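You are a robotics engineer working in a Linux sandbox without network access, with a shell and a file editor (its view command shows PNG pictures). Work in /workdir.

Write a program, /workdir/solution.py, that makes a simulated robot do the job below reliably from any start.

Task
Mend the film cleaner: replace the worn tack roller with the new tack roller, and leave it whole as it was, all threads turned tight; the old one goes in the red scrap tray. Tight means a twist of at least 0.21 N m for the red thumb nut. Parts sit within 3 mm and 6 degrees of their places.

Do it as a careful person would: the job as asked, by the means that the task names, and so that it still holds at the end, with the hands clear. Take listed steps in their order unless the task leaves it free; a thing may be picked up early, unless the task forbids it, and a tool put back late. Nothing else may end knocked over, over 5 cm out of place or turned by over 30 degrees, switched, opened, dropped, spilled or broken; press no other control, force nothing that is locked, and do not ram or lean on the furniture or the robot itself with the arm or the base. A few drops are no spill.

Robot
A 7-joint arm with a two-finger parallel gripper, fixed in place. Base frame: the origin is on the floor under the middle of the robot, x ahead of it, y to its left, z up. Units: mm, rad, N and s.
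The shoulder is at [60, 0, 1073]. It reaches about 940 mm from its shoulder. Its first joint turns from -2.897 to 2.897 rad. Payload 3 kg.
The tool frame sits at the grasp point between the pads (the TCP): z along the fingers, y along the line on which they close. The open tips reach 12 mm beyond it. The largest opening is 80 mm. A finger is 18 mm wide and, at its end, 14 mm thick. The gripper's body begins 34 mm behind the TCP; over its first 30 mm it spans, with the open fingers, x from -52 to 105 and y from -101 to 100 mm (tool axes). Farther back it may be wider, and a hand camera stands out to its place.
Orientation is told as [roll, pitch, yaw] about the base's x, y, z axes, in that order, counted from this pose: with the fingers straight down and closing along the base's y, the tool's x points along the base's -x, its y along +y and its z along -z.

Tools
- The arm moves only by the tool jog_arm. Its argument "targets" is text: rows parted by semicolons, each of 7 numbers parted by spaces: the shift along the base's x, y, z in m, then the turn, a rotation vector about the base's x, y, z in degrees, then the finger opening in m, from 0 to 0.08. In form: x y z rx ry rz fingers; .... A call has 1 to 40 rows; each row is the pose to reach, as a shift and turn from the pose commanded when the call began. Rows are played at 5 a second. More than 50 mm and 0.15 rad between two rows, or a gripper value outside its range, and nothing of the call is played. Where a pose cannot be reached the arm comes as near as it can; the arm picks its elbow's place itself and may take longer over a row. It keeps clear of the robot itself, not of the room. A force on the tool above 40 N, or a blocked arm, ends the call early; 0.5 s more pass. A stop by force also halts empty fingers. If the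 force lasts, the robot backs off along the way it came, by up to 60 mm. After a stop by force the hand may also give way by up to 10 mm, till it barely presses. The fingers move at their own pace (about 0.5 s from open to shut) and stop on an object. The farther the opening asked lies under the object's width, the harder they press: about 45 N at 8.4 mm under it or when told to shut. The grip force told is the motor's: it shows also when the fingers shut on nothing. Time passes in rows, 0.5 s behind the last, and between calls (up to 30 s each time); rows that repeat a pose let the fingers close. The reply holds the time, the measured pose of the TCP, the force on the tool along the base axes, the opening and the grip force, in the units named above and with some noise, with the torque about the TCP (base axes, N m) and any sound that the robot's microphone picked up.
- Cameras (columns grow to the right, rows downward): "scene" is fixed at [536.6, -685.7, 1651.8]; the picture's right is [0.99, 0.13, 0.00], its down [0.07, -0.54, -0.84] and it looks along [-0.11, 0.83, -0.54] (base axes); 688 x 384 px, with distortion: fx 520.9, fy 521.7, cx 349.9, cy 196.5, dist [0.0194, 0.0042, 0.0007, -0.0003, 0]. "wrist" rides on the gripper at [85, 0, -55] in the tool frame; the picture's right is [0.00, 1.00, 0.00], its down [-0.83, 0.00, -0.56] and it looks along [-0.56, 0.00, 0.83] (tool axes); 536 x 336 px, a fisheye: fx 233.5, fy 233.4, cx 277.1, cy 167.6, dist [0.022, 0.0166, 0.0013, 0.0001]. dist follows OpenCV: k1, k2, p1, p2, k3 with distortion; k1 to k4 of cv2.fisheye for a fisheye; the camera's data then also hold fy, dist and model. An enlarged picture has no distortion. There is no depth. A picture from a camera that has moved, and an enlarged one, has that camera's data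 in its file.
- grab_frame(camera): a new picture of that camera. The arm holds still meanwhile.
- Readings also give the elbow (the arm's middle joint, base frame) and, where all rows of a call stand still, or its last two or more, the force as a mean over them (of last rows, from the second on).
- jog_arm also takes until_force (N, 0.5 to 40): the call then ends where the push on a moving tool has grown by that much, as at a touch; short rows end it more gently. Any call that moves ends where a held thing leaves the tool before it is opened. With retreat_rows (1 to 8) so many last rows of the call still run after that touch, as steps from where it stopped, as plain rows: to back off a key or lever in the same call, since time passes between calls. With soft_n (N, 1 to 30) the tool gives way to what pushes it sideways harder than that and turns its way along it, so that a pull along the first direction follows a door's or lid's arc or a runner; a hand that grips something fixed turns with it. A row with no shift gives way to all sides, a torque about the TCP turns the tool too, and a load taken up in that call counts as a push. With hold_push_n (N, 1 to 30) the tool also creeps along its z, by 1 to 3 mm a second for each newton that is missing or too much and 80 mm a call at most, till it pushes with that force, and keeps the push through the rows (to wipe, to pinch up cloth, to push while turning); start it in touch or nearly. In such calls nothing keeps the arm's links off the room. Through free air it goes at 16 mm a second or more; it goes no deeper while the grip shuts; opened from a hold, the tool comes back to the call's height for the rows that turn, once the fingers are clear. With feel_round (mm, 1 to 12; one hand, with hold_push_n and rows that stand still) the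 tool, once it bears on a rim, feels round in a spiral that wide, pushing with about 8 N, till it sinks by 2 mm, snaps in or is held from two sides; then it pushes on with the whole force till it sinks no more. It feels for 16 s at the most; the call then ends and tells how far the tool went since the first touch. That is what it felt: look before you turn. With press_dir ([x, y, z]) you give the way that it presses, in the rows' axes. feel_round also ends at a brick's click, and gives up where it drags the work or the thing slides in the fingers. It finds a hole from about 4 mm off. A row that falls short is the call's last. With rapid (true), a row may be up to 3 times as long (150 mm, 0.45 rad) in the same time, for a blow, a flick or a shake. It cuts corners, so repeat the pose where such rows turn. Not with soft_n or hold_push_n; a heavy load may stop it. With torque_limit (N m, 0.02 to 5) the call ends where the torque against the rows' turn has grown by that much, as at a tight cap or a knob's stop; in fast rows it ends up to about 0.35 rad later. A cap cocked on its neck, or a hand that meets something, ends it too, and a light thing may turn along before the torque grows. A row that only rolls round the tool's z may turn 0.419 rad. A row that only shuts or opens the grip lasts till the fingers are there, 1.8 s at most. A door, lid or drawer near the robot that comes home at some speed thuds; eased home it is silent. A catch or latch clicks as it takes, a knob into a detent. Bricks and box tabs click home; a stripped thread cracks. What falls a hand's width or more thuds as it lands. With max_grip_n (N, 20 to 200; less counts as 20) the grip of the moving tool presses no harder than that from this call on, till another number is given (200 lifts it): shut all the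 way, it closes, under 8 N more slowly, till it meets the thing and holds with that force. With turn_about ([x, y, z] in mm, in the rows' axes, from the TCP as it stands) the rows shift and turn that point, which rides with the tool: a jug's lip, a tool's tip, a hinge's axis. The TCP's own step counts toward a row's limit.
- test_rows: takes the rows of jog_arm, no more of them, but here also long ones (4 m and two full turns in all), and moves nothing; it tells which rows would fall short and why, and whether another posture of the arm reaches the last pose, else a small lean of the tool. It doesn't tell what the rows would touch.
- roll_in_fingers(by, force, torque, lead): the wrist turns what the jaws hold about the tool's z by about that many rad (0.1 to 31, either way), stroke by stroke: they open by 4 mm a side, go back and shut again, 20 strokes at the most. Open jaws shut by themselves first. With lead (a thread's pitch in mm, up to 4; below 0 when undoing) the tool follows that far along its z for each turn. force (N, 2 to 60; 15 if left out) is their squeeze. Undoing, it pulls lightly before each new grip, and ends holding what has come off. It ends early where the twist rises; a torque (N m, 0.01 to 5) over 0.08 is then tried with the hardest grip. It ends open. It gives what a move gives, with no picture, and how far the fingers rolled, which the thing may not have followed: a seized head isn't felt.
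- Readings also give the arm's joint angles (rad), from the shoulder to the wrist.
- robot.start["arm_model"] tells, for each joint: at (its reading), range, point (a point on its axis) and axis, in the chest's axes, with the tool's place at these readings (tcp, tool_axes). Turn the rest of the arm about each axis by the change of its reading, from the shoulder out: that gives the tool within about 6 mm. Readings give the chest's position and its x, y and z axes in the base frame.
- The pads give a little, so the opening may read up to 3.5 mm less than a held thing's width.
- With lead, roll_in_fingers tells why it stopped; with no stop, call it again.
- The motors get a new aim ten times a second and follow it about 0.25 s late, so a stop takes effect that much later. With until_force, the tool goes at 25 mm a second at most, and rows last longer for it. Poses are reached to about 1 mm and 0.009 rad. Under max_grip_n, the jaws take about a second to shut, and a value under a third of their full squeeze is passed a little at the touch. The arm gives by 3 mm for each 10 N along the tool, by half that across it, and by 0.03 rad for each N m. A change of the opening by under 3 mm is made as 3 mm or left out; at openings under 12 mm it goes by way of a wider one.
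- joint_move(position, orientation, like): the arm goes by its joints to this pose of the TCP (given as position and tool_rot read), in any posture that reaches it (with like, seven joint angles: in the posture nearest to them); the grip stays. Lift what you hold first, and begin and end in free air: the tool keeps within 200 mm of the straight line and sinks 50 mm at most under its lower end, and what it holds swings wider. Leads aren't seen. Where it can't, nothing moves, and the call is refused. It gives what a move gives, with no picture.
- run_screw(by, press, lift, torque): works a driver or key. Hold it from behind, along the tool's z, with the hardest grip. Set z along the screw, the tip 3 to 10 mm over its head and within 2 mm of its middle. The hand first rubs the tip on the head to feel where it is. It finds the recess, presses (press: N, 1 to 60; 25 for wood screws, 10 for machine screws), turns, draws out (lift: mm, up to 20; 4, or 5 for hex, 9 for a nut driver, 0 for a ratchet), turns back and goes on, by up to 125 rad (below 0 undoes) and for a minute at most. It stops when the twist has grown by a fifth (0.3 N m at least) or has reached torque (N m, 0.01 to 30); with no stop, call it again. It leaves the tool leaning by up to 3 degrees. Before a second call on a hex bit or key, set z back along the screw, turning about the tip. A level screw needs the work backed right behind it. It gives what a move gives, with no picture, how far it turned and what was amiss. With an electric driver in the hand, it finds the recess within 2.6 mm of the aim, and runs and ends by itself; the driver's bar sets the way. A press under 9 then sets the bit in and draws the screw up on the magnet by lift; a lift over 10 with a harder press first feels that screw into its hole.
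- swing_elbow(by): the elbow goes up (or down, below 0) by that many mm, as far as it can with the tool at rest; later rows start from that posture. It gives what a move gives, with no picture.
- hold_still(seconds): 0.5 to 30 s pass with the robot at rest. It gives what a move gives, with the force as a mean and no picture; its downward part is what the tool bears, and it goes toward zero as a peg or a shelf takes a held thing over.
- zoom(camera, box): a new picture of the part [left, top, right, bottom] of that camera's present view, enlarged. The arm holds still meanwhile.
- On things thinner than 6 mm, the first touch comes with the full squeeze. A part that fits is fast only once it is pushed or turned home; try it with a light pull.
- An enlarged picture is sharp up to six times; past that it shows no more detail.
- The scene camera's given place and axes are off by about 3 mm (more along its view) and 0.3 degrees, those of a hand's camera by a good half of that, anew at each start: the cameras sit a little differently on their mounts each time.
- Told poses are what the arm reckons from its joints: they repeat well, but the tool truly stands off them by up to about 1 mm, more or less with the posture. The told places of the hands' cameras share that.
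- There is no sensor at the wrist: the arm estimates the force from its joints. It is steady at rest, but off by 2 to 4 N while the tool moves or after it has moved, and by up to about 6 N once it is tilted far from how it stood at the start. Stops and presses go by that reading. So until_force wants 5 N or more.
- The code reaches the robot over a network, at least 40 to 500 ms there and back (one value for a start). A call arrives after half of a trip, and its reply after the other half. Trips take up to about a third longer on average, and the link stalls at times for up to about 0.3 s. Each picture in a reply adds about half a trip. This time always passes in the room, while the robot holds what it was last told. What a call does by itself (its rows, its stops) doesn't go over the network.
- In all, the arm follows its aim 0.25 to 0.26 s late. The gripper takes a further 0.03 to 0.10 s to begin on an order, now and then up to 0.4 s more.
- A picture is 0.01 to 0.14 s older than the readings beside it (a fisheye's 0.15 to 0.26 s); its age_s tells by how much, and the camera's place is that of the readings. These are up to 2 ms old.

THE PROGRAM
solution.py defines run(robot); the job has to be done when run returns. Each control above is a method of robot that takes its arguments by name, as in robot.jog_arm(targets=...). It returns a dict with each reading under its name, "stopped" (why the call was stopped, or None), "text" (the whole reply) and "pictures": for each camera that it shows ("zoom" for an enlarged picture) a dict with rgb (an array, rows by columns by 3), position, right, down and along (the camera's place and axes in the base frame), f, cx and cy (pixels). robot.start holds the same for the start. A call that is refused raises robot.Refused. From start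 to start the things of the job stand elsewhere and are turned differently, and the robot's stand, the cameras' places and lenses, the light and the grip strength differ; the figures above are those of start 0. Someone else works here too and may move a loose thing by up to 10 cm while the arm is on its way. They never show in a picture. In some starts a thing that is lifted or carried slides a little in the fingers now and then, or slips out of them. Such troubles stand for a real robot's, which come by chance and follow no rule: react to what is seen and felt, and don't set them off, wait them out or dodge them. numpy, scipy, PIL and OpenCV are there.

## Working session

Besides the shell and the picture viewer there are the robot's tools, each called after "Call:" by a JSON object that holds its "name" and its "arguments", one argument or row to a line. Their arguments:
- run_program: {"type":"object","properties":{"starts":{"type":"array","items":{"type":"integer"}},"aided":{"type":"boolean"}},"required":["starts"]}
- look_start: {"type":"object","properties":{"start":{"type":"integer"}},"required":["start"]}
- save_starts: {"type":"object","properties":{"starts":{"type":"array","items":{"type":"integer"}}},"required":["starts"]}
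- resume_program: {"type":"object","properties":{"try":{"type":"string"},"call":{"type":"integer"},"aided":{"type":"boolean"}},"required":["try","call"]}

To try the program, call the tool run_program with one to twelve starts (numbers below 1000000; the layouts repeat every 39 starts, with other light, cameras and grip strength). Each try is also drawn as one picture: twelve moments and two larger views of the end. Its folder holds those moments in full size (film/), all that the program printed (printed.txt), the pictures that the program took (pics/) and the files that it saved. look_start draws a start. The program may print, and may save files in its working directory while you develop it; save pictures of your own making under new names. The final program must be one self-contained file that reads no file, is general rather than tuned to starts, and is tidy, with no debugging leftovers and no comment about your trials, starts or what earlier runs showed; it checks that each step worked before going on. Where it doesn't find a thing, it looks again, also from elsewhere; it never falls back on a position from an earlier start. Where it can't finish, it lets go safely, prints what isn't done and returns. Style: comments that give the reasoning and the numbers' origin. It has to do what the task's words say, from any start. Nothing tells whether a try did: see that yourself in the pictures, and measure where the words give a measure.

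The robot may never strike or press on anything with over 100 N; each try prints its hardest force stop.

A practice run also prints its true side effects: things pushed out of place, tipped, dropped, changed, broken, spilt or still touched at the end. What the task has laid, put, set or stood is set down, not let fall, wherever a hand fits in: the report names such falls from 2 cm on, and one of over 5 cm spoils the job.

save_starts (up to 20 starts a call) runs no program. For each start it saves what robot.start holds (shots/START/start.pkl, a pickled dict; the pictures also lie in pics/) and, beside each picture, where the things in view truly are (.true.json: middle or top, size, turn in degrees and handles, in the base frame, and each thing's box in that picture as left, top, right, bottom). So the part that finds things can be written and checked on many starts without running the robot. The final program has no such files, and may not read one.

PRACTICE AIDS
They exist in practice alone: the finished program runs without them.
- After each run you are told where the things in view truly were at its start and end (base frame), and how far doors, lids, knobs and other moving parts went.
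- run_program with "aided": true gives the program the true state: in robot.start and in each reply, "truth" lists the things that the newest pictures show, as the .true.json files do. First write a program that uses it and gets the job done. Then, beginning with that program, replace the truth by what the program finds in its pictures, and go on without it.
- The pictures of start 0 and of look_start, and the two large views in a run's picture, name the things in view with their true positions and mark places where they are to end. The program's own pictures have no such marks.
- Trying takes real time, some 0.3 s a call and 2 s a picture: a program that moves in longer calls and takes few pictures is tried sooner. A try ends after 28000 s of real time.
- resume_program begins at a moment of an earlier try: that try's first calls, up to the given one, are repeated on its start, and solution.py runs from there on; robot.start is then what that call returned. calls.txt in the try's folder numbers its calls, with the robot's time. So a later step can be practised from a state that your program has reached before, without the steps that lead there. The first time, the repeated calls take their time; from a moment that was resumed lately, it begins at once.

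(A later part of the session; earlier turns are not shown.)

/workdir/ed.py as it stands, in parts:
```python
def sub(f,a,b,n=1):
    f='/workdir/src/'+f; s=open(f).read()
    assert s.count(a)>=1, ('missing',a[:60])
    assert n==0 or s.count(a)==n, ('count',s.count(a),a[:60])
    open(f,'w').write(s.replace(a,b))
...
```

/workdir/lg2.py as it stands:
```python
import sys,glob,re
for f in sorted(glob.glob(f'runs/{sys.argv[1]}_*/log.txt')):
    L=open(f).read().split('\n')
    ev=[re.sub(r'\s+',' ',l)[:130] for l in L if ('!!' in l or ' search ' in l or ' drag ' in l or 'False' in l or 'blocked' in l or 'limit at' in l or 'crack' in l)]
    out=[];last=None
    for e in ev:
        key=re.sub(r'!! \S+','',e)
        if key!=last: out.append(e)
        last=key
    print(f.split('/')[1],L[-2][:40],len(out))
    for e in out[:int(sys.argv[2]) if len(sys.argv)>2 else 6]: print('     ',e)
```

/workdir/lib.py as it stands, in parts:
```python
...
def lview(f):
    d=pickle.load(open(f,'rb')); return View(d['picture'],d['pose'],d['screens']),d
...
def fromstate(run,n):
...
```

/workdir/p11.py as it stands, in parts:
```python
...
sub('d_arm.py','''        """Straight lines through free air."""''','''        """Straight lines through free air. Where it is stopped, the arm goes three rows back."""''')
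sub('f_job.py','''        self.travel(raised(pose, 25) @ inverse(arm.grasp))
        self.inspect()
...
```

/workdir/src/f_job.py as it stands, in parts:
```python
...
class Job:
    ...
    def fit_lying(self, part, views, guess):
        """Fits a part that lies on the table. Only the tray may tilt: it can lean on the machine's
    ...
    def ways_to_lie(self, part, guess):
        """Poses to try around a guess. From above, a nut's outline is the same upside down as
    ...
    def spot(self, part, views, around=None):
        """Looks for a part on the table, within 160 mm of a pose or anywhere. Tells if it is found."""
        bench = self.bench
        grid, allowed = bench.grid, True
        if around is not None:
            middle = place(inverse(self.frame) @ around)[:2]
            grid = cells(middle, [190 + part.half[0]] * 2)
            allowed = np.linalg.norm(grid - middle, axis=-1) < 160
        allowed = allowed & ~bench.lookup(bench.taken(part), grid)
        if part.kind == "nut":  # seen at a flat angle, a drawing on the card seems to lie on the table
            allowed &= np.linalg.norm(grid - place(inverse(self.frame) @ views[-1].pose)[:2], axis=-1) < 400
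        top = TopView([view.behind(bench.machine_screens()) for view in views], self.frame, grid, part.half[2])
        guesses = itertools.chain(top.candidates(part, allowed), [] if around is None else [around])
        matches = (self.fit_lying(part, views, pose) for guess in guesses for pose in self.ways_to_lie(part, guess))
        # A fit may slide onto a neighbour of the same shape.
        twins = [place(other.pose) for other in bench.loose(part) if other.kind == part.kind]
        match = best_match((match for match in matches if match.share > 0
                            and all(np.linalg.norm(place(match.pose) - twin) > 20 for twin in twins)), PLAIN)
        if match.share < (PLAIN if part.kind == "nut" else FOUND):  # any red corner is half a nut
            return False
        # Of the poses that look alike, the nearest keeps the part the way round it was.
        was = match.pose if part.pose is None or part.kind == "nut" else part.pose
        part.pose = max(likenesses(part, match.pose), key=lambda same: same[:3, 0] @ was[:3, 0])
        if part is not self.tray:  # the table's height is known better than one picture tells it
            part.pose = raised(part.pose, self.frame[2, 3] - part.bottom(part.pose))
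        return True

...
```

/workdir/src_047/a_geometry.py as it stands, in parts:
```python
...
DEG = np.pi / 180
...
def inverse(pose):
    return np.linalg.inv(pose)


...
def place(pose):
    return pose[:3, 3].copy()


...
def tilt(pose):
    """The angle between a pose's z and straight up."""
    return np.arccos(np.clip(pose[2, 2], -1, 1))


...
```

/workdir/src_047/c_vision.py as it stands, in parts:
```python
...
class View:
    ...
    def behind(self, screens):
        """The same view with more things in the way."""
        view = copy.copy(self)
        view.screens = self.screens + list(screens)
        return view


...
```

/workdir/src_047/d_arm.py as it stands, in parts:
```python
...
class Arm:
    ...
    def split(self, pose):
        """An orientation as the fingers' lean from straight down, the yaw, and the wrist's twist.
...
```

```bash
cd /workdir; awk '/===== worn/,/===== new/' runs/047_start456/log.txt | cut -c1-210; sed -n 1,4p runs/047_start456/log.txt | cut -c1-200
```

```text
  610.9 #119 ===== worn tack roller
  610.9 #119 lift_out worn tack roller
  610.9 #119  route 3 180 (3.0 0.0 178.0|r0.0 p-13.0 y-0.0)
  618.5 #121  settle (3.3 0.4 93.0|r0.1 p-12.9 y0.0) want (3.0 0.0 93.0|r0.0 p-13.0 y-0.0) j3 0.321
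  624.2 #123  close_on worn tack roller 33.6 43.3 (2.3 0.3 61.7|r0.0 p-12.9 y0.0)
  637.4 #127  inspect (1.0 -0.1 167.7|r0.1 p2.2 y0.0) (0.88, 0.88) n 1 hold [ 2.1  0.  -0.2] tool (3.1 -0.1 167.4|r0.1 p-12.9 y0.0) 
  637.4 #127 scrap worn tack roller
  637.4 #127  route 3 189 (328.1 -82.1 175.0|r0.0 p-20.0 y-90.4)
  644.8 #130  inspect (327.8 -79.8 174.8|r-0.1 p-5.2 y-90.3) (0.88, 0.9) n 1 hold [2.2 0.  0. ] tool (327.8 -81.9 175.0|r-0.1 p-20.2 y-90.2) 
  646.2 #132  spot scrap tray True (200.7 -5.5 14.7|r0.3 p-2.6 y89.2) (0.93, 0.93) n 1 
  646.2 #132  plan_scrapping (209.7 -6.0 24.1|r0.3 p-2.6 y89.2) (209.0 -55.9 21.8|r0.3 p-15.6 y89.1)
  646.2 #132  park worn tack roller (-19.8 -815.1 -738.5|r-0.0 p-13.0 y45.1)
  646.2 #132   route 3 105 (-57.8 -225.0 43.0|r0.0 p-15.0 y0.0)
  655.8 #135   inspect (-59.9 -224.9 43.6|r-0.2 p0.2 y-0.4) (0.89, 0.92) n 1 hold [ 2.1  0.  -0.1] tool (-57.7 -224.9 43.5|r-0.2 p-14.8 y-0.3) 
  655.8 #135   set_down (-60.0 -225.0 18.0|r0.0 p0.0 y0.0)
  657.2 #137    > jog_arm {'until_force': 7} stopped in row 12: FORCE [] [-1.4, -0.3, -1.9] 33.6  z 757.4 j3,7 [0.304, -0.668]  660.3
  664.4 #139   route 3 70 (-60.0 -225.0 175.0|r0.0 p-20.0 y0.1)
  668.0 #142   spot worn tack roller True (-60.0 -224.4 18.0|r0.0 p0.0 y0.1) (0.85, 0.94) n 2 
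  668.0 #142  pick worn tack roller (-19.8 -815.1 -738.5|r-0.0 p-13.0 y45.1)
  668.0 #142   plan_pick (-110.0 -224.5 18.0|r0.0 p-13.0 y0.1) 55.5
  668.0 #142   route 3 175 (-60.0 -224.4 175.0|r0.0 p-20.0 y0.1)
  671.5 #145   spot worn tack roller True (-59.8 -224.5 18.0|r0.0 p0.0 y0.2) (0.83, 0.93) n 1 
  671.5 #145   plan_pick (-109.8 -224.7 18.0|r0.0 p-13.0 y0.2) 55.5
  671.5 #145   route 3 70 (-109.8 -224.7 63.0|r0.0 p-13.0 y0.2)
  677.4 #149   settle (-110.1 -225.3 48.4|r0.2 p-13.2 y-0.0) want (-110.2 -225.0 48.4|r0.0 p-13.0 y-0.0) j3 0.387
  682.8 #151   close_on worn tack roller 33.6 42.5 (-110.3 -224.8 18.1|r0.1 p-13.1 y-0.0)
  684.6 #152  route 5 66 (320.8 -82.0 175.0|r0.0 p-20.0 y-90.9)
  694.2 #155  inspect (319.7 -132.0 181.8|r-0.2 p-6.6 y-90.8) (0.97, 0.97) n 2 hold [-50.1   0.   -1. ] tool (320.4 -82.4 175.0|r-0.1 p-20.2 y-90.8) 
  695.6 #157  spot scrap tray True (203.2 -5.9 14.4|r0.1 p-1.6 y89.1) (0.92, 0.92) n 4 
  695.6 #157  plan_scrapping (203.2 -6.1 21.4|r0.1 p-1.6 y89.1) (202.5 -56.1 19.0|r0.2 p-15.2 y89.1)
  695.6 #157  route 3 126 (202.5 -56.1 61.0|r0.2 p-15.2 y89.1)
  708.7 #161  set_down (203.2 -6.1 21.4|r0.1 p-1.6 y89.1)
  710.6 #163   > jog_arm {'until_force': 7} stopped in row 7: FORCE [] [-1.1, -1.7, -1.0] 33.6  z 765.3 j3,7 [0.546, -2.833]  712.6
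  712.6 #164   > jog_arm {'until_force': 13} stopped in row 7: FORCE [] [-1.4, -2.1, 2.5] 33.6  z 765.2 j3,7 [0.546, -2.833]  714.7
  714.7 #164   !! set_down something lies where the worn tack roller was to go
  714.7 #164  !! scrap something lies where the worn tack roller was to go
  714.7 #164 get_clear
  722.3 #165 scrap worn tack roller
  722.3 #165  route 3 175 (323.2 -82.3 175.0|r0.0 p-20.0 y-90.9)
  734.0 #169  inspect (322.8 -131.5 179.6|r-0.1 p-3.9 y-90.8) (0.94, 0.94) n 1 hold [-49.9   0.   -1.4] tool (323.5 -81.9 174.8|r0.0 p-20.1 y-90.8) 
  735.3 #171  spot scrap tray True (203.5 -6.1 14.5|r0.0 p-1.1 y89.2) (0.89, 0.89) n 2 
  735.3 #171  plan_scrapping (212.6 1.6 21.6|r0.0 p-1.1 y89.2) (212.0 -48.3 19.3|r0.1 p-17.2 y89.2)
  735.3 #171  route 3 127 (212.0 -48.3 61.3|r0.1 p-17.2 y89.2)
  748.3 #175  set_down (212.6 1.6 21.6|r0.0 p-1.1 y89.2)
  750.2 #177   > jog_arm {'until_force': 7} stopped in row 8: FORCE [] [-1.4, -2.0, -0.3] 33.6  z 764.6 j3,7 [0.557, -2.826]  752.4
  752.4 #178   > jog_arm {'until_force': 13} stopped in row 8: FORCE [] [-1.5, -2.3, 0.6] 33.6  z 764.4 j3,7 [0.56, -2.827]  754.7
  758.7 #180   route 3 137 (203.5 -6.1 175.0|r0.0 p-20.0 y89.3)
  762.3 #183   spot scrap tray True (207.2 -4.2 18.3|r3.4 p-0.0 y90.1) (0.98, 0.98) n 1 
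  762.3 #183  in_tray worn tack roller True (213.4 2.1 25.7|r3.4 p0.0 y89.4) (0.87, 0.96) 
  762.3 #183 ===== new tack roller
   61.4 #37 measure_machine [541.14 561.55 738.47] -45.0802550901105 (0.95, 0.98) [-1.95  0.39  0.79] 
   61.4 #37 spot scrap tray True (208.6 -7.1 18.9|r4.4 p0.2 y90.1) (0.97, 0.97) n 8 
   61.4 #37 spot new tack roller True (-260.6 7.5 18.0|r0.0 p0.0 y148.4) (0.93, 0.95) n 1 
   61.4 #37 ===== left thumb nut
```

```bash
cd /workdir; python - <<'E'
from ed import *
sub('f_job.py','''        matches = (self.fit_lying(part, views, pose) for guess in guesses for pose in self.ways_to_lie(part, guess))
''','''        poses = (pose for guess in guesses for pose in self.ways_to_lie(part, guess))
        if part is self.tray and around is not None:  # one picture hardly tells its tilt, so the known one comes first
            poses = itertools.chain([around], poses)
        matches = (self.fit_lying(part, views, pose) for pose in poses)
''')
E
cat > q4.py <<'E'
from lib import *
def uv(j,p):
    m=inverse(j.frame)@p
    return '(%.1f %.1f %.1f|r%.1f p%.1f y%.1f)' % (*place(m), *Rotation.from_matrix(m[:3, :3]).as_euler('xyz', degrees=True))
for run in sorted(glob.glob('runs/04[078]_*')+glob.glob('runs/039_*')):
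    L=open(run+'/log.txt').read().split('\n')
    i=[k for k,l in enumerate(L) if '===== worn' in l]
    if not i: continue
    n0=int(L[i[0]].split()[1][1:]); j=fromstate(run,n0); first=uv(j,j.tray.pose); p0=j.tray.pose
    out=[]
    for l in L[i[0]:]:
        if 'spot scrap tray' in l:
            n=int(l.split()[1][1:]); v,d=lview(f'{run}/v{n:04d}.pkl')
            if d['held']: v=v.behind([(d['tool']@d['grasp'],-j.worn.half-2,j.worn.half+2)])
            j.worn.seat=None; j.arm.held=j.worn
            r=j.spot(j.tray,[v],j.tray.pose)
            old=l.split('tray ')[1][:48]
            o=[float(x) for x in re.findall(r'-?\d+\.\d',old)[:3]] or [0,0,0]
            diff=np.linalg.norm(place(inverse(j.frame)@j.tray.pose)-o)
            if diff>2.5 or tilt(p0)>2*DEG: out.append(f'   {n} {r} {uv(j,j.tray.pose)} old {old}')
    if out: print(run,first); print('\n'.join(out))
E
time python q4.py
```

```text
runs/040_start412 (200.0 5.5 18.1|r4.2 p0.1 y91.4)
   157 True (200.2 6.6 18.2|r4.5 p0.5 y91.4) old True (200.0 6.5 18.2|r4.2 p0.4 y91.4) (0.94, 0.9
   186 True (200.4 7.1 18.3|r4.3 p0.6 y91.6) old True (200.4 7.1 18.4|r4.0 p0.6 y91.6) (0.93, 0.9
   197 True (198.4 7.4 18.2|r3.9 p-0.3 y91.4) old True (198.4 7.5 18.1|r3.6 p-0.3 y91.4) (1.0, 1.0
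runs/040_start417 (208.9 -6.2 18.4|r5.2 p0.1 y90.0)
   132 True (209.8 -6.3 18.6|r5.7 p-0.4 y89.7) old True (202.5 -4.9 14.8|r0.4 p-3.3 y89.4) (0.93, 0
   159 True (209.9 -6.4 19.1|r6.5 p-2.3 y88.4) old True (203.2 -6.0 14.0|r-0.3 p-0.2 y90.0) (0.86, 
   171 True (207.0 -5.3 18.8|r4.0 p-0.5 y89.9) old True (207.0 -5.2 18.6|r3.7 p-0.3 y89.9) (1.0, 1.
runs/047_start451 (199.0 5.8 17.7|r5.0 p0.1 y91.5)
   162 True (199.8 6.2 18.2|r4.8 p0.5 y91.5) old True (199.8 6.3 18.6|r4.1 p0.6 y91.6) (0.93, 0.9
   207 True (199.9 6.8 18.6|r4.2 p0.6 y91.7) old True (199.9 6.8 18.7|r3.9 p0.6 y91.7) (1.0, 1.0)
   218 True (198.5 8.1 18.5|r3.8 p-0.3 y91.3) old True (198.5 8.1 18.4|r3.4 p-0.2 y91.3) (1.0, 1.0
runs/047_start456 (208.6 -7.1 18.9|r4.4 p0.2 y90.1)
   132 True (209.4 -6.6 19.1|r5.0 p-0.8 y89.3) old True (200.7 -5.5 14.7|r0.3 p-2.6 y89.2) (0.93, 0
   157 True (209.7 -6.5 19.5|r5.8 p-1.1 y89.2) old True (203.2 -5.9 14.4|r0.1 p-1.6 y89.1) (0.92, 0
   171 True (210.3 -6.7 19.9|r6.5 p-1.0 y89.3) old True (203.5 -6.1 14.5|r0.0 p-1.1 y89.2) (0.89, 0
   183 True (207.2 -4.3 18.4|r3.6 p-0.2 y90.1) old True (207.2 -4.2 18.3|r3.4 p-0.0 y90.1) (0.98, 0
runs/048_start466 (204.1 10.1 18.3|r4.5 p-0.7 y87.7)
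   126 True (204.7 9.4 18.6|r4.9 p-1.4 y87.1) old True (199.9 10.0 14.4|r-0.0 p-1.4 y87.0) (1.0, 1
   151 True (204.6 9.7 19.0|r5.4 p-2.2 y86.5) old True (199.0 10.4 14.0|r-0.4 p-2.0 y86.4) (0.96, 
   162 True (203.6 9.1 18.5|r3.6 p-0.1 y87.9) old True (203.6 17.3 15.3|r3.0 p3.2 y88.2) (0.84, 0.
   172 True (203.5 9.0 18.6|r3.1 p-0.2 y87.9) old True (203.3 15.6 16.2|r2.9 p2.4 y88.3) (0.89, 0.
real	0m15.491s
user	0m11.269s
sys	0m0.387s
```

```bash
cd /workdir; python - <<'E'
from ed import *
sub('f_job.py','''        if part is self.tray and around is not None:  # one picture hardly tells its tilt, so the known one comes first
            poses = itertools.chain([around], poses)
''','''        if part is self.tray and around is not None and tilt(around) > 2 * DEG:
            poses = itertools.chain([around], poses)  # one picture hardly tells a tilt: keep it while it fits
''')
E
python q4.py | wc -l; ./build.sh; awk 'length>120' src/[a-f]*.py; python -c "
print([ (k,k%39) for k in range(469,600) if k%39 in (22,27,37)])"
```

```text
22
[(490, 22), (495, 27), (505, 37), (529, 22), (534, 27), (544, 37), (568, 22), (573, 27), (583, 37)]
```

Call:
{"name": "run_program", "arguments": {
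  "starts": [490,495,505,469,470,471,472,473,474,475,476,477]
}}

```text
start 490: the program ran to its end; ended at 1464 s after 398 calls; force stops 0; side effects: none; picture: runs/049_start490/film.png
truly, at the start (base frame, mm): new tack roller middle [672.0, 444.0, 758.0], turned 42.0 degrees; white adhesive roll middle [580.0, 115.0, 837.0], turned -90.0 degrees; yellow bridge bar middle [580.0, 115.0, 862.0], turned -90.0 degrees; red thumb nut middle [580.0, 227.0, 877.0], turned -90.0 degrees; red thumb nut middle [580.0, 3.0, 877.0], turned -90.0 degrees; worn tack roller middle [580.0, 115.0, 801.0], turned -90.0 degrees; red scrap tray top [587.0, -83.0, 748.0], turned -179.0 degrees
truly, at the end (base frame, mm): new tack roller middle [580.0, 115.0, 801.0], turned -90.0 degrees; white adhesive roll middle [580.0, 115.0, 837.0], turned 90.0 degrees; yellow bridge bar middle [581.0, 115.0, 862.0], turned -90.0 degrees; red thumb nut middle [580.0, 227.0, 877.0], turned 26.0 degrees; red thumb nut middle [580.0, 3.0, 877.0], turned -128.0 degrees; worn tack roller middle [580.0, -99.0, 765.0], turned 2.0 degrees; red scrap tray top [587.0, -83.0, 748.0], turned -179.0 degrees; red scrap tray middle [587.0, -84.0, 759.0], turned -179.0 degrees
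Done: take off the left thumb nut.
Done: take off the right thumb nut.
Done: take off the bridge bar.
Done: take off the white adhesive roll.
Done: lay the worn tack roller in the tray.
Done: put in the new tack roller.
Done: put in the white adhesive roll.
Done: put in the bridge bar.
Done: tighten the left thumb nut.
Done: tighten the right thumb nut.

start 495: the program ran to its end; ended at 1531 s after 366 calls; force stops 0; side effects: none; picture: runs/049_start495/film.png
truly, at the start (base frame, mm): new tack roller middle [362.0, 753.0, 758.0], turned 103.0 degrees; white adhesive roll middle [541.0, 562.0, 837.0], turned -45.0 degrees; yellow bridge bar middle [541.0, 562.0, 862.0], turned -45.0 degrees; red thumb nut middle [462.0, 641.0, 877.0], turned -45.0 degrees; red thumb nut middle [620.0, 483.0, 877.0], turned -45.0 degrees; worn tack roller middle [541.0, 562.0, 801.0], turned -45.0 degrees; red scrap tray top [684.0, 412.0, 747.0], turned -135.0 degrees
truly, at the end (base frame, mm): new tack roller middle [541.0, 562.0, 801.0], turned 135.0 degrees; white adhesive roll middle [541.0, 563.0, 837.0], turned -45.0 degrees; yellow bridge bar middle [542.0, 562.0, 862.0], turned -45.0 degrees; red thumb nut middle [462.0, 641.0, 877.0], turned 60.0 degrees; red thumb nut middle [620.0, 483.0, 877.0], turned 27.0 degrees; worn tack roller middle [691.0, 402.0, 765.0], turned 45.0 degrees; red scrap tray top [684.0, 412.0, 747.0], turned -135.0 degrees; red scrap tray middle [684.0, 412.0, 759.0], turned -135.0 degrees
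Done: take off the left thumb nut.
Done: take off the right thumb nut.
Done: take off the bridge bar.
Done: take off the white adhesive roll.
Done: lay the worn tack roller in the tray.
Done: put in the new tack roller.
Done: put in the white adhesive roll.
Done: put in the bridge bar.
Done: tighten the left thumb nut.
Done: tighten the right thumb nut.

start 505: the program ran to its end; ended at 1410 s after 369 calls; force stops 0; side effects: none; picture: runs/049_start505/film.png
truly, at the start (base frame, mm): new tack roller middle [723.0, 249.0, 758.0], turned -139.0 degrees; white adhesive roll middle [730.0, -85.0, 837.0], turned -90.0 degrees; yellow bridge bar middle [730.0, -85.0, 862.0], turned -90.0 degrees; red thumb nut middle [730.0, 27.0, 877.0], turned -90.0 degrees; red thumb nut middle [730.0, -197.0, 877.0], turned -90.0 degrees; worn tack roller middle [730.0, -85.0, 801.0], turned -90.0 degrees; red scrap tray top [740.0, -287.0, 748.0], turned 178.0 degrees
truly, at the end (base frame, mm): new tack roller middle [730.0, -85.0, 801.0], turned -90.0 degrees; white adhesive roll middle [730.0, -85.0, 837.0], turned -90.0 degrees; yellow bridge bar middle [730.0, -86.0, 862.0], turned -90.0 degrees; red thumb nut middle [730.0, 27.0, 877.0], turned 58.0 degrees; red thumb nut middle [730.0, -197.0, 877.0], turned 38.0 degrees; worn tack roller middle [750.0, -294.0, 765.0], turned 176.0 degrees; red scrap tray top [739.0, -287.0, 748.0], turned 178.0 degrees; red scrap tray middle [739.0, -288.0, 759.0], turned 178.0 degrees
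Done: take off the left thumb nut.
Done: take off the right thumb nut.
Done: take off the bridge bar.
Done: take off the white adhesive roll.
Done: lay the worn tack roller in the tray.
Done: put in the new tack roller.
Done: put in the white adhesive roll.
Done: put in the bridge bar.
Done: tighten the left thumb nut.
Done: tighten the right thumb nut.

start 469: the program ran to its end; ended at 1376 s after 327 calls; force stops 0; side effects: none; picture: runs/049_start469/film.png
truly, at the start (base frame, mm): new tack roller middle [279.0, 711.0, 758.0], turned -150.0 degrees; white adhesive roll middle [541.0, 562.0, 837.0], turned -45.0 degrees; yellow bridge bar middle [541.0, 562.0, 862.0], turned -45.0 degrees; red thumb nut middle [462.0, 641.0, 877.0], turned -45.0 degrees; red thumb nut middle [620.0, 483.0, 877.0], turned -45.0 degrees; worn tack roller middle [541.0, 562.0, 801.0], turned -45.0 degrees; red scrap tray top [767.0, 378.0, 744.0], turned -45.0 degrees
truly, at the end (base frame, mm): new tack roller middle [541.0, 562.0, 801.0], turned -45.0 degrees; white adhesive roll middle [541.0, 563.0, 837.0], turned -45.0 degrees; yellow bridge bar middle [541.0, 562.0, 862.0], turned -45.0 degrees; red thumb nut middle [462.0, 641.0, 877.0], turned 55.0 degrees; red thumb nut middle [620.0, 483.0, 877.0], turned 78.0 degrees; worn tack roller middle [762.0, 372.0, 762.0], turned -45.0 degrees; red scrap tray top [768.0, 378.0, 744.0], turned -45.0 degrees; leaflet middle [678.0, 752.0, 873.0], turned -50.0 degrees
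Done: take off the left thumb nut.
Done: take off the right thumb nut.
Done: take off the bridge bar.
Done: take off the white adhesive roll.
Done: lay the worn tack roller in the tray.
Done: put in the new tack roller.
Done: put in the white adhesive roll.
Done: put in the bridge bar.
Done: tighten the left thumb nut.
Done: tighten the right thumb nut.

start 470: the program ran to its end; ended at 1480 s after 360 calls; force stops 0; side effects: none; picture: runs/049_start470/film.png
truly, at the start (base frame, mm): new tack roller middle [318.0, 797.0, 758.0], turned -128.0 degrees; white adhesive roll middle [506.0, 598.0, 837.0], turned -45.0 degrees; yellow bridge bar middle [506.0, 598.0, 862.0], turned -45.0 degrees; red thumb nut middle [426.0, 677.0, 877.0], turned -45.0 degrees; red thumb nut middle [585.0, 518.0, 877.0], turned -45.0 degrees; worn tack roller middle [506.0, 598.0, 801.0], turned -45.0 degrees; red scrap tray top [732.0, 414.0, 744.0], turned -45.0 degrees
truly, at the end (base frame, mm): new tack roller middle [506.0, 597.0, 801.0], turned 135.0 degrees; white adhesive roll middle [506.0, 598.0, 837.0], turned -45.0 degrees; yellow bridge bar middle [506.0, 597.0, 862.0], turned -45.0 degrees; red thumb nut middle [426.0, 677.0, 877.0], turned 65.0 degrees; red thumb nut middle [585.0, 518.0, 877.0], turned 79.0 degrees; worn tack roller middle [725.0, 407.0, 762.0], turned -45.0 degrees; red scrap tray top [732.0, 414.0, 744.0], turned -45.0 degrees
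Done: take off the left thumb nut.
Done: take off the right thumb nut.
Done: take off the bridge bar.
Done: take off the white adhesive roll.
Done: lay the worn tack roller in the tray.
Done: put in the new tack roller.
Done: put in the white adhesive roll.
Done: put in the bridge bar.
Done: tighten the left thumb nut.
Done: tighten the right thumb nut.

start 471: the program ran to its end; ended at 1501 s after 380 calls; force stops 0; side effects: none; picture: runs/049_start471/film.png
truly, at the start (base frame, mm): new tack roller middle [297.0, 751.0, 758.0], turned -50.0 degrees; white adhesive roll middle [470.0, 491.0, 837.0], turned -45.0 degrees; yellow bridge bar middle [470.0, 491.0, 862.0], turned -45.0 degrees; red thumb nut middle [391.0, 571.0, 877.0], turned -45.0 degrees; red thumb nut middle [549.0, 412.0, 877.0], turned -45.0 degrees; worn tack roller middle [470.0, 491.0, 801.0], turned -45.0 degrees; red scrap tray top [697.0, 308.0, 744.0], turned -45.0 degrees
truly, at the end (base frame, mm): new tack roller middle [470.0, 492.0, 801.0], turned -45.0 degrees; white adhesive roll middle [470.0, 492.0, 837.0], turned -45.0 degrees; yellow bridge bar middle [470.0, 492.0, 862.0], turned -45.0 degrees; red thumb nut middle [391.0, 571.0, 877.0], turned 104.0 degrees; red thumb nut middle [549.0, 412.0, 877.0], turned 75.0 degrees; worn tack roller middle [698.0, 308.0, 762.0], turned -45.0 degrees; red scrap tray top [697.0, 308.0, 744.0], turned -45.0 degrees
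Done: take off the left thumb nut.
Done: take off the right thumb nut.
Done: take off the bridge bar.
Done: take off the white adhesive roll.
Done: lay the worn tack roller in the tray.
Done: put in the new tack roller.
Done: put in the white adhesive roll.
Trying again: the bridge bar is not in the fingers.
Done: put in the bridge bar.
Done: tighten the left thumb nut.
Done: tighten the right thumb nut.

start 472: the program ran to its end; ended at 2259 s after 513 calls; force stops 0; side effects: fc nut on the floor; picture: runs/049_start472/film.png
truly, at the start (base frame, mm): new tack roller middle [364.0, 534.0, 758.0], turned -89.0 degrees; white adhesive roll middle [576.0, 456.0, 837.0], turned -45.0 degrees; yellow bridge bar middle [576.0, 456.0, 862.0], turned -45.0 degrees; red thumb nut middle [497.0, 535.0, 877.0], turned -45.0 degrees; red thumb nut middle [655.0, 377.0, 877.0], turned -45.0 degrees; worn tack roller middle [576.0, 456.0, 801.0], turned -45.0 degrees; red scrap tray top [803.0, 272.0, 744.0], turned -45.0 degrees
truly, at the end (base frame, mm): new tack roller middle [576.0, 456.0, 801.0], turned -45.0 degrees; white adhesive roll middle [576.0, 456.0, 837.0], turned -45.0 degrees; yellow bridge bar middle [576.0, 457.0, 862.0], turned -45.0 degrees; red thumb nut middle [338.0, 182.0, 9.0], turned 102.0 degrees; red thumb nut middle [523.0, 276.0, 749.0], turned 91.0 degrees; worn tack roller middle [804.0, 273.0, 762.0], turned -52.0 degrees; red scrap tray top [803.0, 272.0, 744.0], turned -45.0 degrees
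Done: take off the left thumb nut.
Done: take off the right thumb nut.
Done: take off the bridge bar.
Done: take off the white adhesive roll.
Done: lay the worn tack roller in the tray.
Done: put in the new tack roller.
Done: put in the white adhesive roll.
Done: put in the bridge bar.
Trying again: the left thumb nut is not in the fingers.
Trying again: the left thumb nut is nowhere to be seen.
Trying again: the left thumb nut is nowhere to be seen.
Trying again: the left thumb nut is nowhere to be seen.
Trying again: the left thumb nut is nowhere to be seen.
Trying again: the left thumb nut is nowhere to be seen.
Trying again: the left thumb nut is nowhere to be seen.
Trying again: the left thumb nut is nowhere to be seen.
Stopped: the left thumb nut could not be brought to its place. Not done: tighten the left thumb nut; tighten the right thumb nut.

start 473: the program ran to its end; ended at 1504 s after 335 calls; force stops 0; side effects: none; picture: runs/049_start473/film.png
truly, at the start (base frame, mm): new tack roller middle [889.0, 235.0, 758.0], turned 13.0 degrees; white adhesive roll middle [730.0, 15.0, 837.0], turned -90.0 degrees; yellow bridge bar middle [730.0, 15.0, 862.0], turned -90.0 degrees; red thumb nut middle [730.0, 127.0, 877.0], turned -90.0 degrees; red thumb nut middle [730.0, -97.0, 877.0], turned -90.0 degrees; worn tack roller middle [730.0, 15.0, 801.0], turned -90.0 degrees; red scrap tray top [760.0, -275.0, 744.0], turned -90.0 degrees
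truly, at the end (base frame, mm): new tack roller middle [730.0, 16.0, 801.0], turned -90.0 degrees; white adhesive roll middle [730.0, 16.0, 837.0], turned -90.0 degrees; yellow bridge bar middle [730.0, 16.0, 862.0], turned -90.0 degrees; red thumb nut middle [730.0, 127.0, 877.0], turned 29.0 degrees; red thumb nut middle [730.0, -97.0, 877.0], turned 31.0 degrees; worn tack roller middle [753.0, -275.0, 762.0], turned 90.0 degrees; red scrap tray top [761.0, -277.0, 744.0], turned -90.0 degrees
Done: take off the left thumb nut.
Done: take off the right thumb nut.
Done: take off the bridge bar.
Done: take off the white adhesive roll.
Done: lay the worn tack roller in the tray.
Done: put in the new tack roller.
Trying again: the white adhesive roll is not in the fingers.
Done: put in the white adhesive roll.
Done: put in the bridge bar.
Done: tighten the left thumb nut.
Done: tighten the right thumb nut.

start 474: the program ran to its end; ended at 1720 s after 557 calls; force stops 0; side effects: none; picture: runs/049_start474/film.png
truly, at the start (base frame, mm): new tack roller middle [263.0, 770.0, 758.0], turned -75.0 degrees; white adhesive roll middle [506.0, 527.0, 837.0], turned -45.0 degrees; yellow bridge bar middle [506.0, 527.0, 862.0], turned -45.0 degrees; red thumb nut middle [426.0, 606.0, 877.0], turned -45.0 degrees; red thumb nut middle [585.0, 448.0, 877.0], turned -45.0 degrees; worn tack roller middle [506.0, 527.0, 801.0], turned -45.0 degrees; red scrap tray top [732.0, 343.0, 744.0], turned -45.0 degrees; red scrap tray middle [732.0, 343.0, 755.0], turned -45.0 degrees
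truly, at the end (base frame, mm): new tack roller middle [505.0, 527.0, 801.0], turned -45.0 degrees; white adhesive roll middle [506.0, 527.0, 837.0], turned -45.0 degrees; yellow bridge bar middle [505.0, 528.0, 862.0], turned -45.0 degrees; red thumb nut middle [426.0, 606.0, 877.0], turned 81.0 degrees; red thumb nut middle [585.0, 448.0, 877.0], turned 75.0 degrees; worn tack roller middle [725.0, 334.0, 762.0], turned 135.0 degrees; red scrap tray top [732.0, 342.0, 744.0], turned -45.0 degrees
Done: take off the left thumb nut.
Done: take off the right thumb nut.
Done: take off the bridge bar.
Done: take off the white adhesive roll.
Done: lay the worn tack roller in the tray.
Done: put in the new tack roller.
Done: put in the white adhesive roll.
Done: put in the bridge bar.
Done: tighten the left thumb nut.
Done: tighten the right thumb nut.

start 475: the program ran to its end; ended at 1413 s after 365 calls; force stops 0; side effects: none; picture: runs/049_start475/film.png
truly, at the start (base frame, mm): new tack roller middle [340.0, 808.0, 758.0], turned -167.0 degrees; white adhesive roll middle [541.0, 491.0, 837.0], turned -45.0 degrees; yellow bridge bar middle [541.0, 491.0, 862.0], turned -45.0 degrees; red thumb nut middle [462.0, 571.0, 877.0], turned -45.0 degrees; red thumb nut middle [620.0, 412.0, 877.0], turned -45.0 degrees; worn tack roller middle [541.0, 491.0, 801.0], turned -45.0 degrees; red scrap tray top [767.0, 308.0, 744.0], turned -45.0 degrees
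truly, at the end (base frame, mm): new tack roller middle [540.0, 492.0, 801.0], turned -45.0 degrees; white adhesive roll middle [541.0, 492.0, 837.0], turned -45.0 degrees; yellow bridge bar middle [540.0, 492.0, 862.0], turned -45.0 degrees; red thumb nut middle [462.0, 571.0, 877.0], turned 39.0 degrees; red thumb nut middle [620.0, 412.0, 877.0], turned 72.0 degrees; worn tack roller middle [768.0, 307.0, 762.0], turned 128.0 degrees; red scrap tray top [768.0, 308.0, 744.0], turned -45.0 degrees
Done: take off the left thumb nut.
Done: take off the right thumb nut.
Done: take off the bridge bar.
Done: take off the white adhesive roll.
Done: lay the worn tack roller in the tray.
Done: put in the new tack roller.
Done: put in the white adhesive roll.
Done: put in the bridge bar.
Trying again: the left thumb nut is not in the fingers.
Done: tighten the left thumb nut.
Done: tighten the right thumb nut.

start 476: the program ran to its end; ended at 1490 s after 342 calls; force stops 0; side effects: none; picture: runs/049_start476/film.png
truly, at the start (base frame, mm): new tack roller middle [293.0, 495.0, 758.0], turned -77.0 degrees; white adhesive roll middle [576.0, 385.0, 837.0], turned -45.0 degrees; yellow bridge bar middle [576.0, 385.0, 862.0], turned -45.0 degrees; red thumb nut middle [497.0, 465.0, 877.0], turned -45.0 degrees; red thumb nut middle [655.0, 306.0, 877.0], turned -45.0 degrees; worn tack roller middle [576.0, 385.0, 801.0], turned -45.0 degrees; red scrap tray top [803.0, 202.0, 744.0], turned -45.0 degrees
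truly, at the end (base frame, mm): new tack roller middle [576.0, 386.0, 801.0], turned -45.0 degrees; white adhesive roll middle [576.0, 386.0, 837.0], turned -45.0 degrees; yellow bridge bar middle [577.0, 386.0, 862.0], turned -45.0 degrees; red thumb nut middle [497.0, 465.0, 877.0], turned 58.0 degrees; red thumb nut middle [655.0, 306.0, 877.0], turned 80.0 degrees; worn tack roller middle [803.0, 201.0, 762.0], turned -38.0 degrees; red scrap tray top [803.0, 202.0, 744.0], turned -45.0 degrees; leaflet middle [710.0, 612.0, 873.0], turned -56.0 degrees
Done: take off the left thumb nut.
Done: take off the right thumb nut.
Done: take off the bridge bar.
Done: take off the white adhesive roll.
Done: lay the worn tack roller in the tray.
Done: put in the new tack roller.
Done: put in the white adhesive roll.
Done: put in the bridge bar.
Done: tighten the left thumb nut.
Done: tighten the right thumb nut.

start 477: the program ran to its end; ended at 1522 s after 396 calls; force stops 0; side effects: none; picture: runs/049_start477/film.png
truly, at the start (base frame, mm): new tack roller middle [369.0, 769.0, 758.0], turned -156.0 degrees; white adhesive roll middle [506.0, 456.0, 837.0], turned -45.0 degrees; yellow bridge bar middle [506.0, 456.0, 862.0], turned -45.0 degrees; red thumb nut middle [426.0, 535.0, 877.0], turned -45.0 degrees; red thumb nut middle [585.0, 377.0, 877.0], turned -45.0 degrees; worn tack roller middle [506.0, 456.0, 801.0], turned -45.0 degrees; red scrap tray top [732.0, 272.0, 744.0], turned -45.0 degrees
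truly, at the end (base frame, mm): new tack roller middle [505.0, 457.0, 801.0], turned 135.0 degrees; white adhesive roll middle [506.0, 457.0, 837.0], turned -45.0 degrees; yellow bridge bar middle [505.0, 457.0, 862.0], turned -45.0 degrees; red thumb nut middle [426.0, 535.0, 877.0], turned 73.0 degrees; red thumb nut middle [585.0, 377.0, 877.0], turned 71.0 degrees; worn tack roller middle [733.0, 273.0, 762.0], turned -45.0 degrees; red scrap tray top [732.0, 272.0, 744.0], turned -45.0 degrees; leaflet middle [673.0, 608.0, 873.0], turned -39.0 degrees
Done: take off the left thumb nut.
Done: take off the right thumb nut.
Done: take off the bridge bar.
Done: take off the white adhesive roll.
Done: lay the worn tack roller in the tray.
Done: put in the new tack roller.
Trying again: the white adhesive roll is not in the fingers.
Done: put in the white adhesive roll.
Done: put in the bridge bar.
Done: tighten the left thumb nut.
Done: tighten the right thumb nut.
```

```bash
cd /workdir; python lg2.py 049 4; grep -n -A12 "===== left thumb nut" runs/049_start472/log.txt | tail -14 | cut -c1-200; grep -A22 "===== left thumb nut" runs/049_start475/log.txt | tail -22 | cut -c1-200
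```

```text
049_start469  1376.1 #327 end; real 897 cpu 32 0
049_start470  1479.4 #360 end; real 933 cpu 32 0
049_start471  1500.6 #380 end; real 1001 cpu 40 2
       947.8 #265 !! line_up the bridge bar is not in the fingers
       959.6 #272 on_machine bridge bar False (0.05, 0.05) n 16 
049_start472  2258.4 #513 end; real 1970 cpu 784 72
       1004.6 #291 !! screw_on the left thumb nut is not in the fingers
       1015.7 #298 on_machine left thumb nut False (0.1, 0.1) n 5 
       1021.6 #301 spot left thumb nut False False (0.01, 0.01) n 104 
       1021.6 #301 search left thumb nut
049_start473  1503.3 #335 end; real 981 cpu 34 1
       891.1 #208 !! line_up the white adhesive roll is not in the fingers
049_start474  1719.8 #557 end; real 1176 cpu 41 5
       871.6 #255 slide_in False
       931.2 #288 slide_in False
       973.9 #312 slide_in False
       1076.2 #369 slide_in False
049_start475  1412.6 #365 end; real 953 cpu 33 2
       936.6 #276 !! screw_on the left thumb nut is not in the fingers
       950.3 #283 on_machine left thumb nut False (0.06, 0.06) n 5 
049_start476  1489.3 #342 end; real 942 cpu 30 0
049_start477  1521.6 #396 end; real 999 cpu 38 1
       876.1 #234 !! line_up the white adhesive roll is not in the fingers
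049_start490  1464.1 #398 end; real 989 cpu 51 0
049_start495  1530.8 #366 end; real 943 cpu 40 0
049_start505  1410.2 #369 end; real 887 cpu 36 0
--
155:  981.4 #280 ===== left thumb nut
156-  981.4 #280 pick left thumb nut (-84.5 -729.9 -733.1|r0.0 p0.0 y45.0)
157-  981.4 #280  plan_pick (-30.8 -166.2 14.5|r0.0 p0.0 y-32.5) 51.2
158-  981.4 #280  route 3 166 (-30.8 -166.2 175.0|r0.0 p-20.0 y-32.5)
159-  988.0 #283  spot left thumb nut True (-29.9 -165.5 8.5|r0.0 p0.0 y2.0) (1.0, 1.0) n 4 
160-  988.0 #283  plan_pick (-29.9 -165.5 14.5|r0.0 p0.0 y-58.0) 51.2
161-  988.0 #283  route 3 60 (-29.9 -165.5 59.5|r0.0 p0.0 y-58.0)
162-  994.8 #287  settle (-30.8 -166.0 44.8|r0.1 p0.3 y-58.4) want (-30.3 -165.8 44.5|r0.0 p0.0 y-58.4) j3 0.276
163- 1000.5 #289  close_on left thumb nut 28.5 39.3 (-29.8 -165.8 14.0|r0.1 p0.3 y-58.4)
164- 1002.5 #290 screw_on left thumb nut
165- 1002.5 #290  route 3 180 (-111.8 -0.2 161.0|r0.1 p0.3 y-39.2)
166- 1002.5 #291  > jog_arm {} stopped in row 7: the held thing left the tool [] [-0.3, -0.1, -1.0] 0.0  z 903.2 j3,7 [0.419, -0.471]  1004.6
167- 1004.6 #291  !! screw_on the left thumb nut is not in the fingers
  915.5 #265 pick left thumb nut (-35.4 -730.0 -733.5|r0.0 p0.0 y45.0)
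  915.5 #265  plan_pick (-225.1 -106.0 14.5|r0.0 p0.0 y0.9) 51.2
  915.5 #265  route 3 174 (-225.1 -106.0 175.0|r0.0 p-20.0 y0.9)
  922.6 #268  spot left thumb nut True (-224.9 -105.0 8.5|r0.0 p0.0 y2.2) (1.0, 1.0) n 4 
  922.6 #268  plan_pick (-224.9 -105.0 14.5|r0.0 p0.0 y2.2) 51.2
  922.6 #268  route 3 60 (-224.9 -105.0 59.5|r0.0 p0.0 y2.2)
  927.9 #272  settle (-225.0 -105.3 45.0|r-0.1 p0.0 y1.1) want (-224.6 -105.6 44.4|r0.0 p0.0 y1.2) j3 -0.044
  933.2 #274  close_on left thumb nut 28.5 39.4 (-224.8 -106.4 13.8|r-0.1 p0.0 y1.1)
  935.0 #275 screw_on left thumb nut
  935.0 #275  route 3 180 (-112.2 0.1 160.9|r-0.1 p0.0 y-35.2)
  935.0 #276  > jog_arm {} stopped in row 5: the held thing left the tool [] [0.4, 1.2, 0.0] 0.0  z 846.8 j3,7 [-0.058, -1.243]  936.6
  936.6 #276  !! screw_on the left thumb nut is not in the fingers
  936.6 #276 get_clear
  941.0 #277 recover left thumb nut
  941.0 #277   route 3 190 (-112.0 -35.0 190.0|r0.0 p0.0 y-90.0)
  946.9 #280   route 3 190 (-112.0 30.0 190.0|r0.0 p0.0 y-90.0)
  950.3 #283  on_machine left thumb nut False (0.06, 0.06) n 5 
  950.3 #283  route 3 179 (-224.2 -106.3 175.0|r0.0 p-20.0 y-89.9)
  955.1 #286  spot left thumb nut True (-221.4 -110.1 8.5|r0.0 p0.0 y-2.4) (1.0, 1.0) n 3 
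  955.1 #286 pick left thumb nut (-35.4 -730.0 -733.5|r0.0 p0.0 y45.0)
  955.1 #286  plan_pick (-221.4 -110.1 14.5|r0.0 p0.0 y-2.4) 51.2
  955.1 #286  route 5 175 (-221.4 -110.1 175.0|r0.0 p-20.0 y-2.4)
```

```bash
cd /workdir; grep "=====" runs/049_start474/log.txt; awk '/===== new/,/===== white/' runs/049_start474/log.txt | cut -c1-190 | head -70
```

```text
   60.1 #37 ===== left thumb nut
  293.3 #57 ===== right thumb nut
  520.1 #82 ===== bridge bar
  565.2 #109 ===== white adhesive roll
  606.5 #128 ===== worn tack roller
  664.2 #152 ===== new tack roller
  797.9 #216 ===== white adhesive roll
 1208.9 #446 ===== bridge bar
 1266.1 #476 ===== left thumb nut
 1489.4 #514 ===== right thumb nut
  664.2 #152 ===== new tack roller
  664.2 #152 pick new tack roller (17.3 -728.1 -739.6|r0.0 p-13.0 y45.0)
  664.2 #152  plan_pick (-268.9 -41.5 18.0|r0.0 p-13.0 y-30.3) 55.5
  664.2 #152  route 5 175 (-303.0 -67.2 175.0|r0.0 p-20.0 y-30.3)
  680.0 #156  spot new tack roller True (-344.1 2.4 18.0|r0.0 p0.0 y149.8) (0.58, 0.78) n 21 
  680.0 #156  plan_pick (-269.8 -40.9 18.0|r0.0 p-13.0 y-30.2) 55.5
  680.0 #156  route 3 70 (-269.8 -40.9 63.0|r0.0 p-13.0 y-30.2)
  689.6 #161  settle (-269.0 -42.9 48.9|r-0.1 p-12.8 y-30.3) want (-269.1 -42.8 48.7|r0.0 p-13.0 y-30.3) j3 0.417
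  695.0 #163  close_on new tack roller 36.0 39.4 (-269.7 -42.9 18.6|r0.0 p-12.9 y-30.3)
  696.7 #164 put_in new tack roller
  696.7 #164  line_up new tack roller (0.0 0.0 136.5|r0.0 p0.0 y-0.0)
  696.7 #164   park new tack roller (17.3 -728.1 -739.6|r0.0 p-13.0 y45.0)
  696.7 #164    route 3 64 (-304.5 -195.0 42.9|r0.0 p-12.9 y-0.0)
  701.5 #167    inspect (-389.8 -194.6 44.1|r0.4 p0.1 y0.1) (0.33, 0.33) n 14 hold [85.2 -0.  -0.4] tool (-304.6 -194.5 43.5|r0.4 p-12.5 y0.0) 
  701.5 #167    set_down (-390.0 -195.0 18.0|r0.0 p0.0 y-0.0)
  703.6 #169     > jog_arm {'until_force': 7} stopped in row 14: FORCE [] [-0.4, 0.4, -3.7] 36.0  z 757.6 j3,7 [0.483, -0.433]  707.0
  710.9 #171    route 3 70 (-390.0 -195.0 175.0|r0.0 p-20.0 y0.1)
  714.8 #174    spot new tack roller True (-390.8 -195.0 18.0|r0.0 p0.0 y0.1) (0.76, 0.93) n 1 
  714.8 #174   pick new tack roller (17.3 -728.1 -739.6|r0.0 p-13.0 y45.0)
  714.8 #174    plan_pick (-387.8 -195.0 18.0|r0.0 p-13.0 y0.1) 55.5
  714.8 #174    route 3 175 (-390.8 -195.0 175.0|r0.0 p-20.0 y0.1)
  718.3 #177    spot new tack roller True (-391.0 -194.7 18.0|r0.0 p0.0 y0.1) (0.79, 0.94) n 1 
  718.3 #177    plan_pick (-388.0 -194.7 18.0|r0.0 p-13.0 y0.1) 55.5
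  718.3 #177    route 3 70 (-388.0 -194.7 63.0|r0.0 p-13.0 y0.1)
  723.7 #181    settle (-387.4 -196.0 49.5|r0.0 p-13.1 y-0.1) want (-387.4 -195.6 48.9|r0.0 p-13.0 y-0.0) j3 0.511
  729.0 #183    close_on new tack roller 33.5 39.8 (-387.2 -195.0 18.7|r-0.1 p-13.0 y0.0)
  730.8 #184   route 3 184 (3.1 -0.0 152.3|r-0.1 p-13.0 y0.0)
  739.2 #187   inspect (0.4 0.0 152.0|r0.1 p-0.0 y0.0) (0.91, 0.95) n 2 hold [ 2.8 -0.  -0.2] tool (3.2 0.0 151.9|r0.0 p-13.1 y0.0) 
  750.3 #198   settle (2.7 -0.3 136.8|r-0.4 p-12.9 y0.1) want (2.8 -0.0 136.3|r-0.1 p-13.1 y0.0) j3 0.412
  757.7 #201   inspect (-0.0 0.2 126.5|r0.1 p-0.1 y0.0) (0.91, 0.91) n 1 hold [ 3.2 -0.  -0. ] tool (3.2 0.2 126.5|r0.0 p-13.3 y0.0) 
  765.5 #204   inspect (-0.2 -0.4 117.6|r0.1 p1.5 y0.0) (0.91, 0.91) n 1 hold [ 3.4 -0.  -0.7] tool (3.2 -0.4 116.8|r0.0 p-13.3 y0.0) 
  773.1 #207   inspect (0.0 -0.5 107.3|r0.1 p2.8 y0.0) (0.93, 0.93) n 1 hold [ 3.5 -0.  -1. ] tool (3.5 -0.5 106.2|r0.0 p-13.3 y0.0) 
  785.8 #211   inspect (-0.3 0.2 62.6|r0.5 p1.3 y-0.0) (0.93, 0.93) n 1 hold [ 3.4 -0.  -1.3] tool (3.0 0.2 61.2|r0.4 p-13.3 y-0.1) 
  785.8 #211  slide_in True
  790.7 #213   route 3 165 (0.0 -25.0 166.0|r0.0 p0.0 y-90.0)
  797.9 #216  seated new tack roller True (0.2 -0.4 61.3|r-0.0 p0.1 y-0.0) (0.97, 0.97) 
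  797.9 #216 ===== white adhesive roll
```

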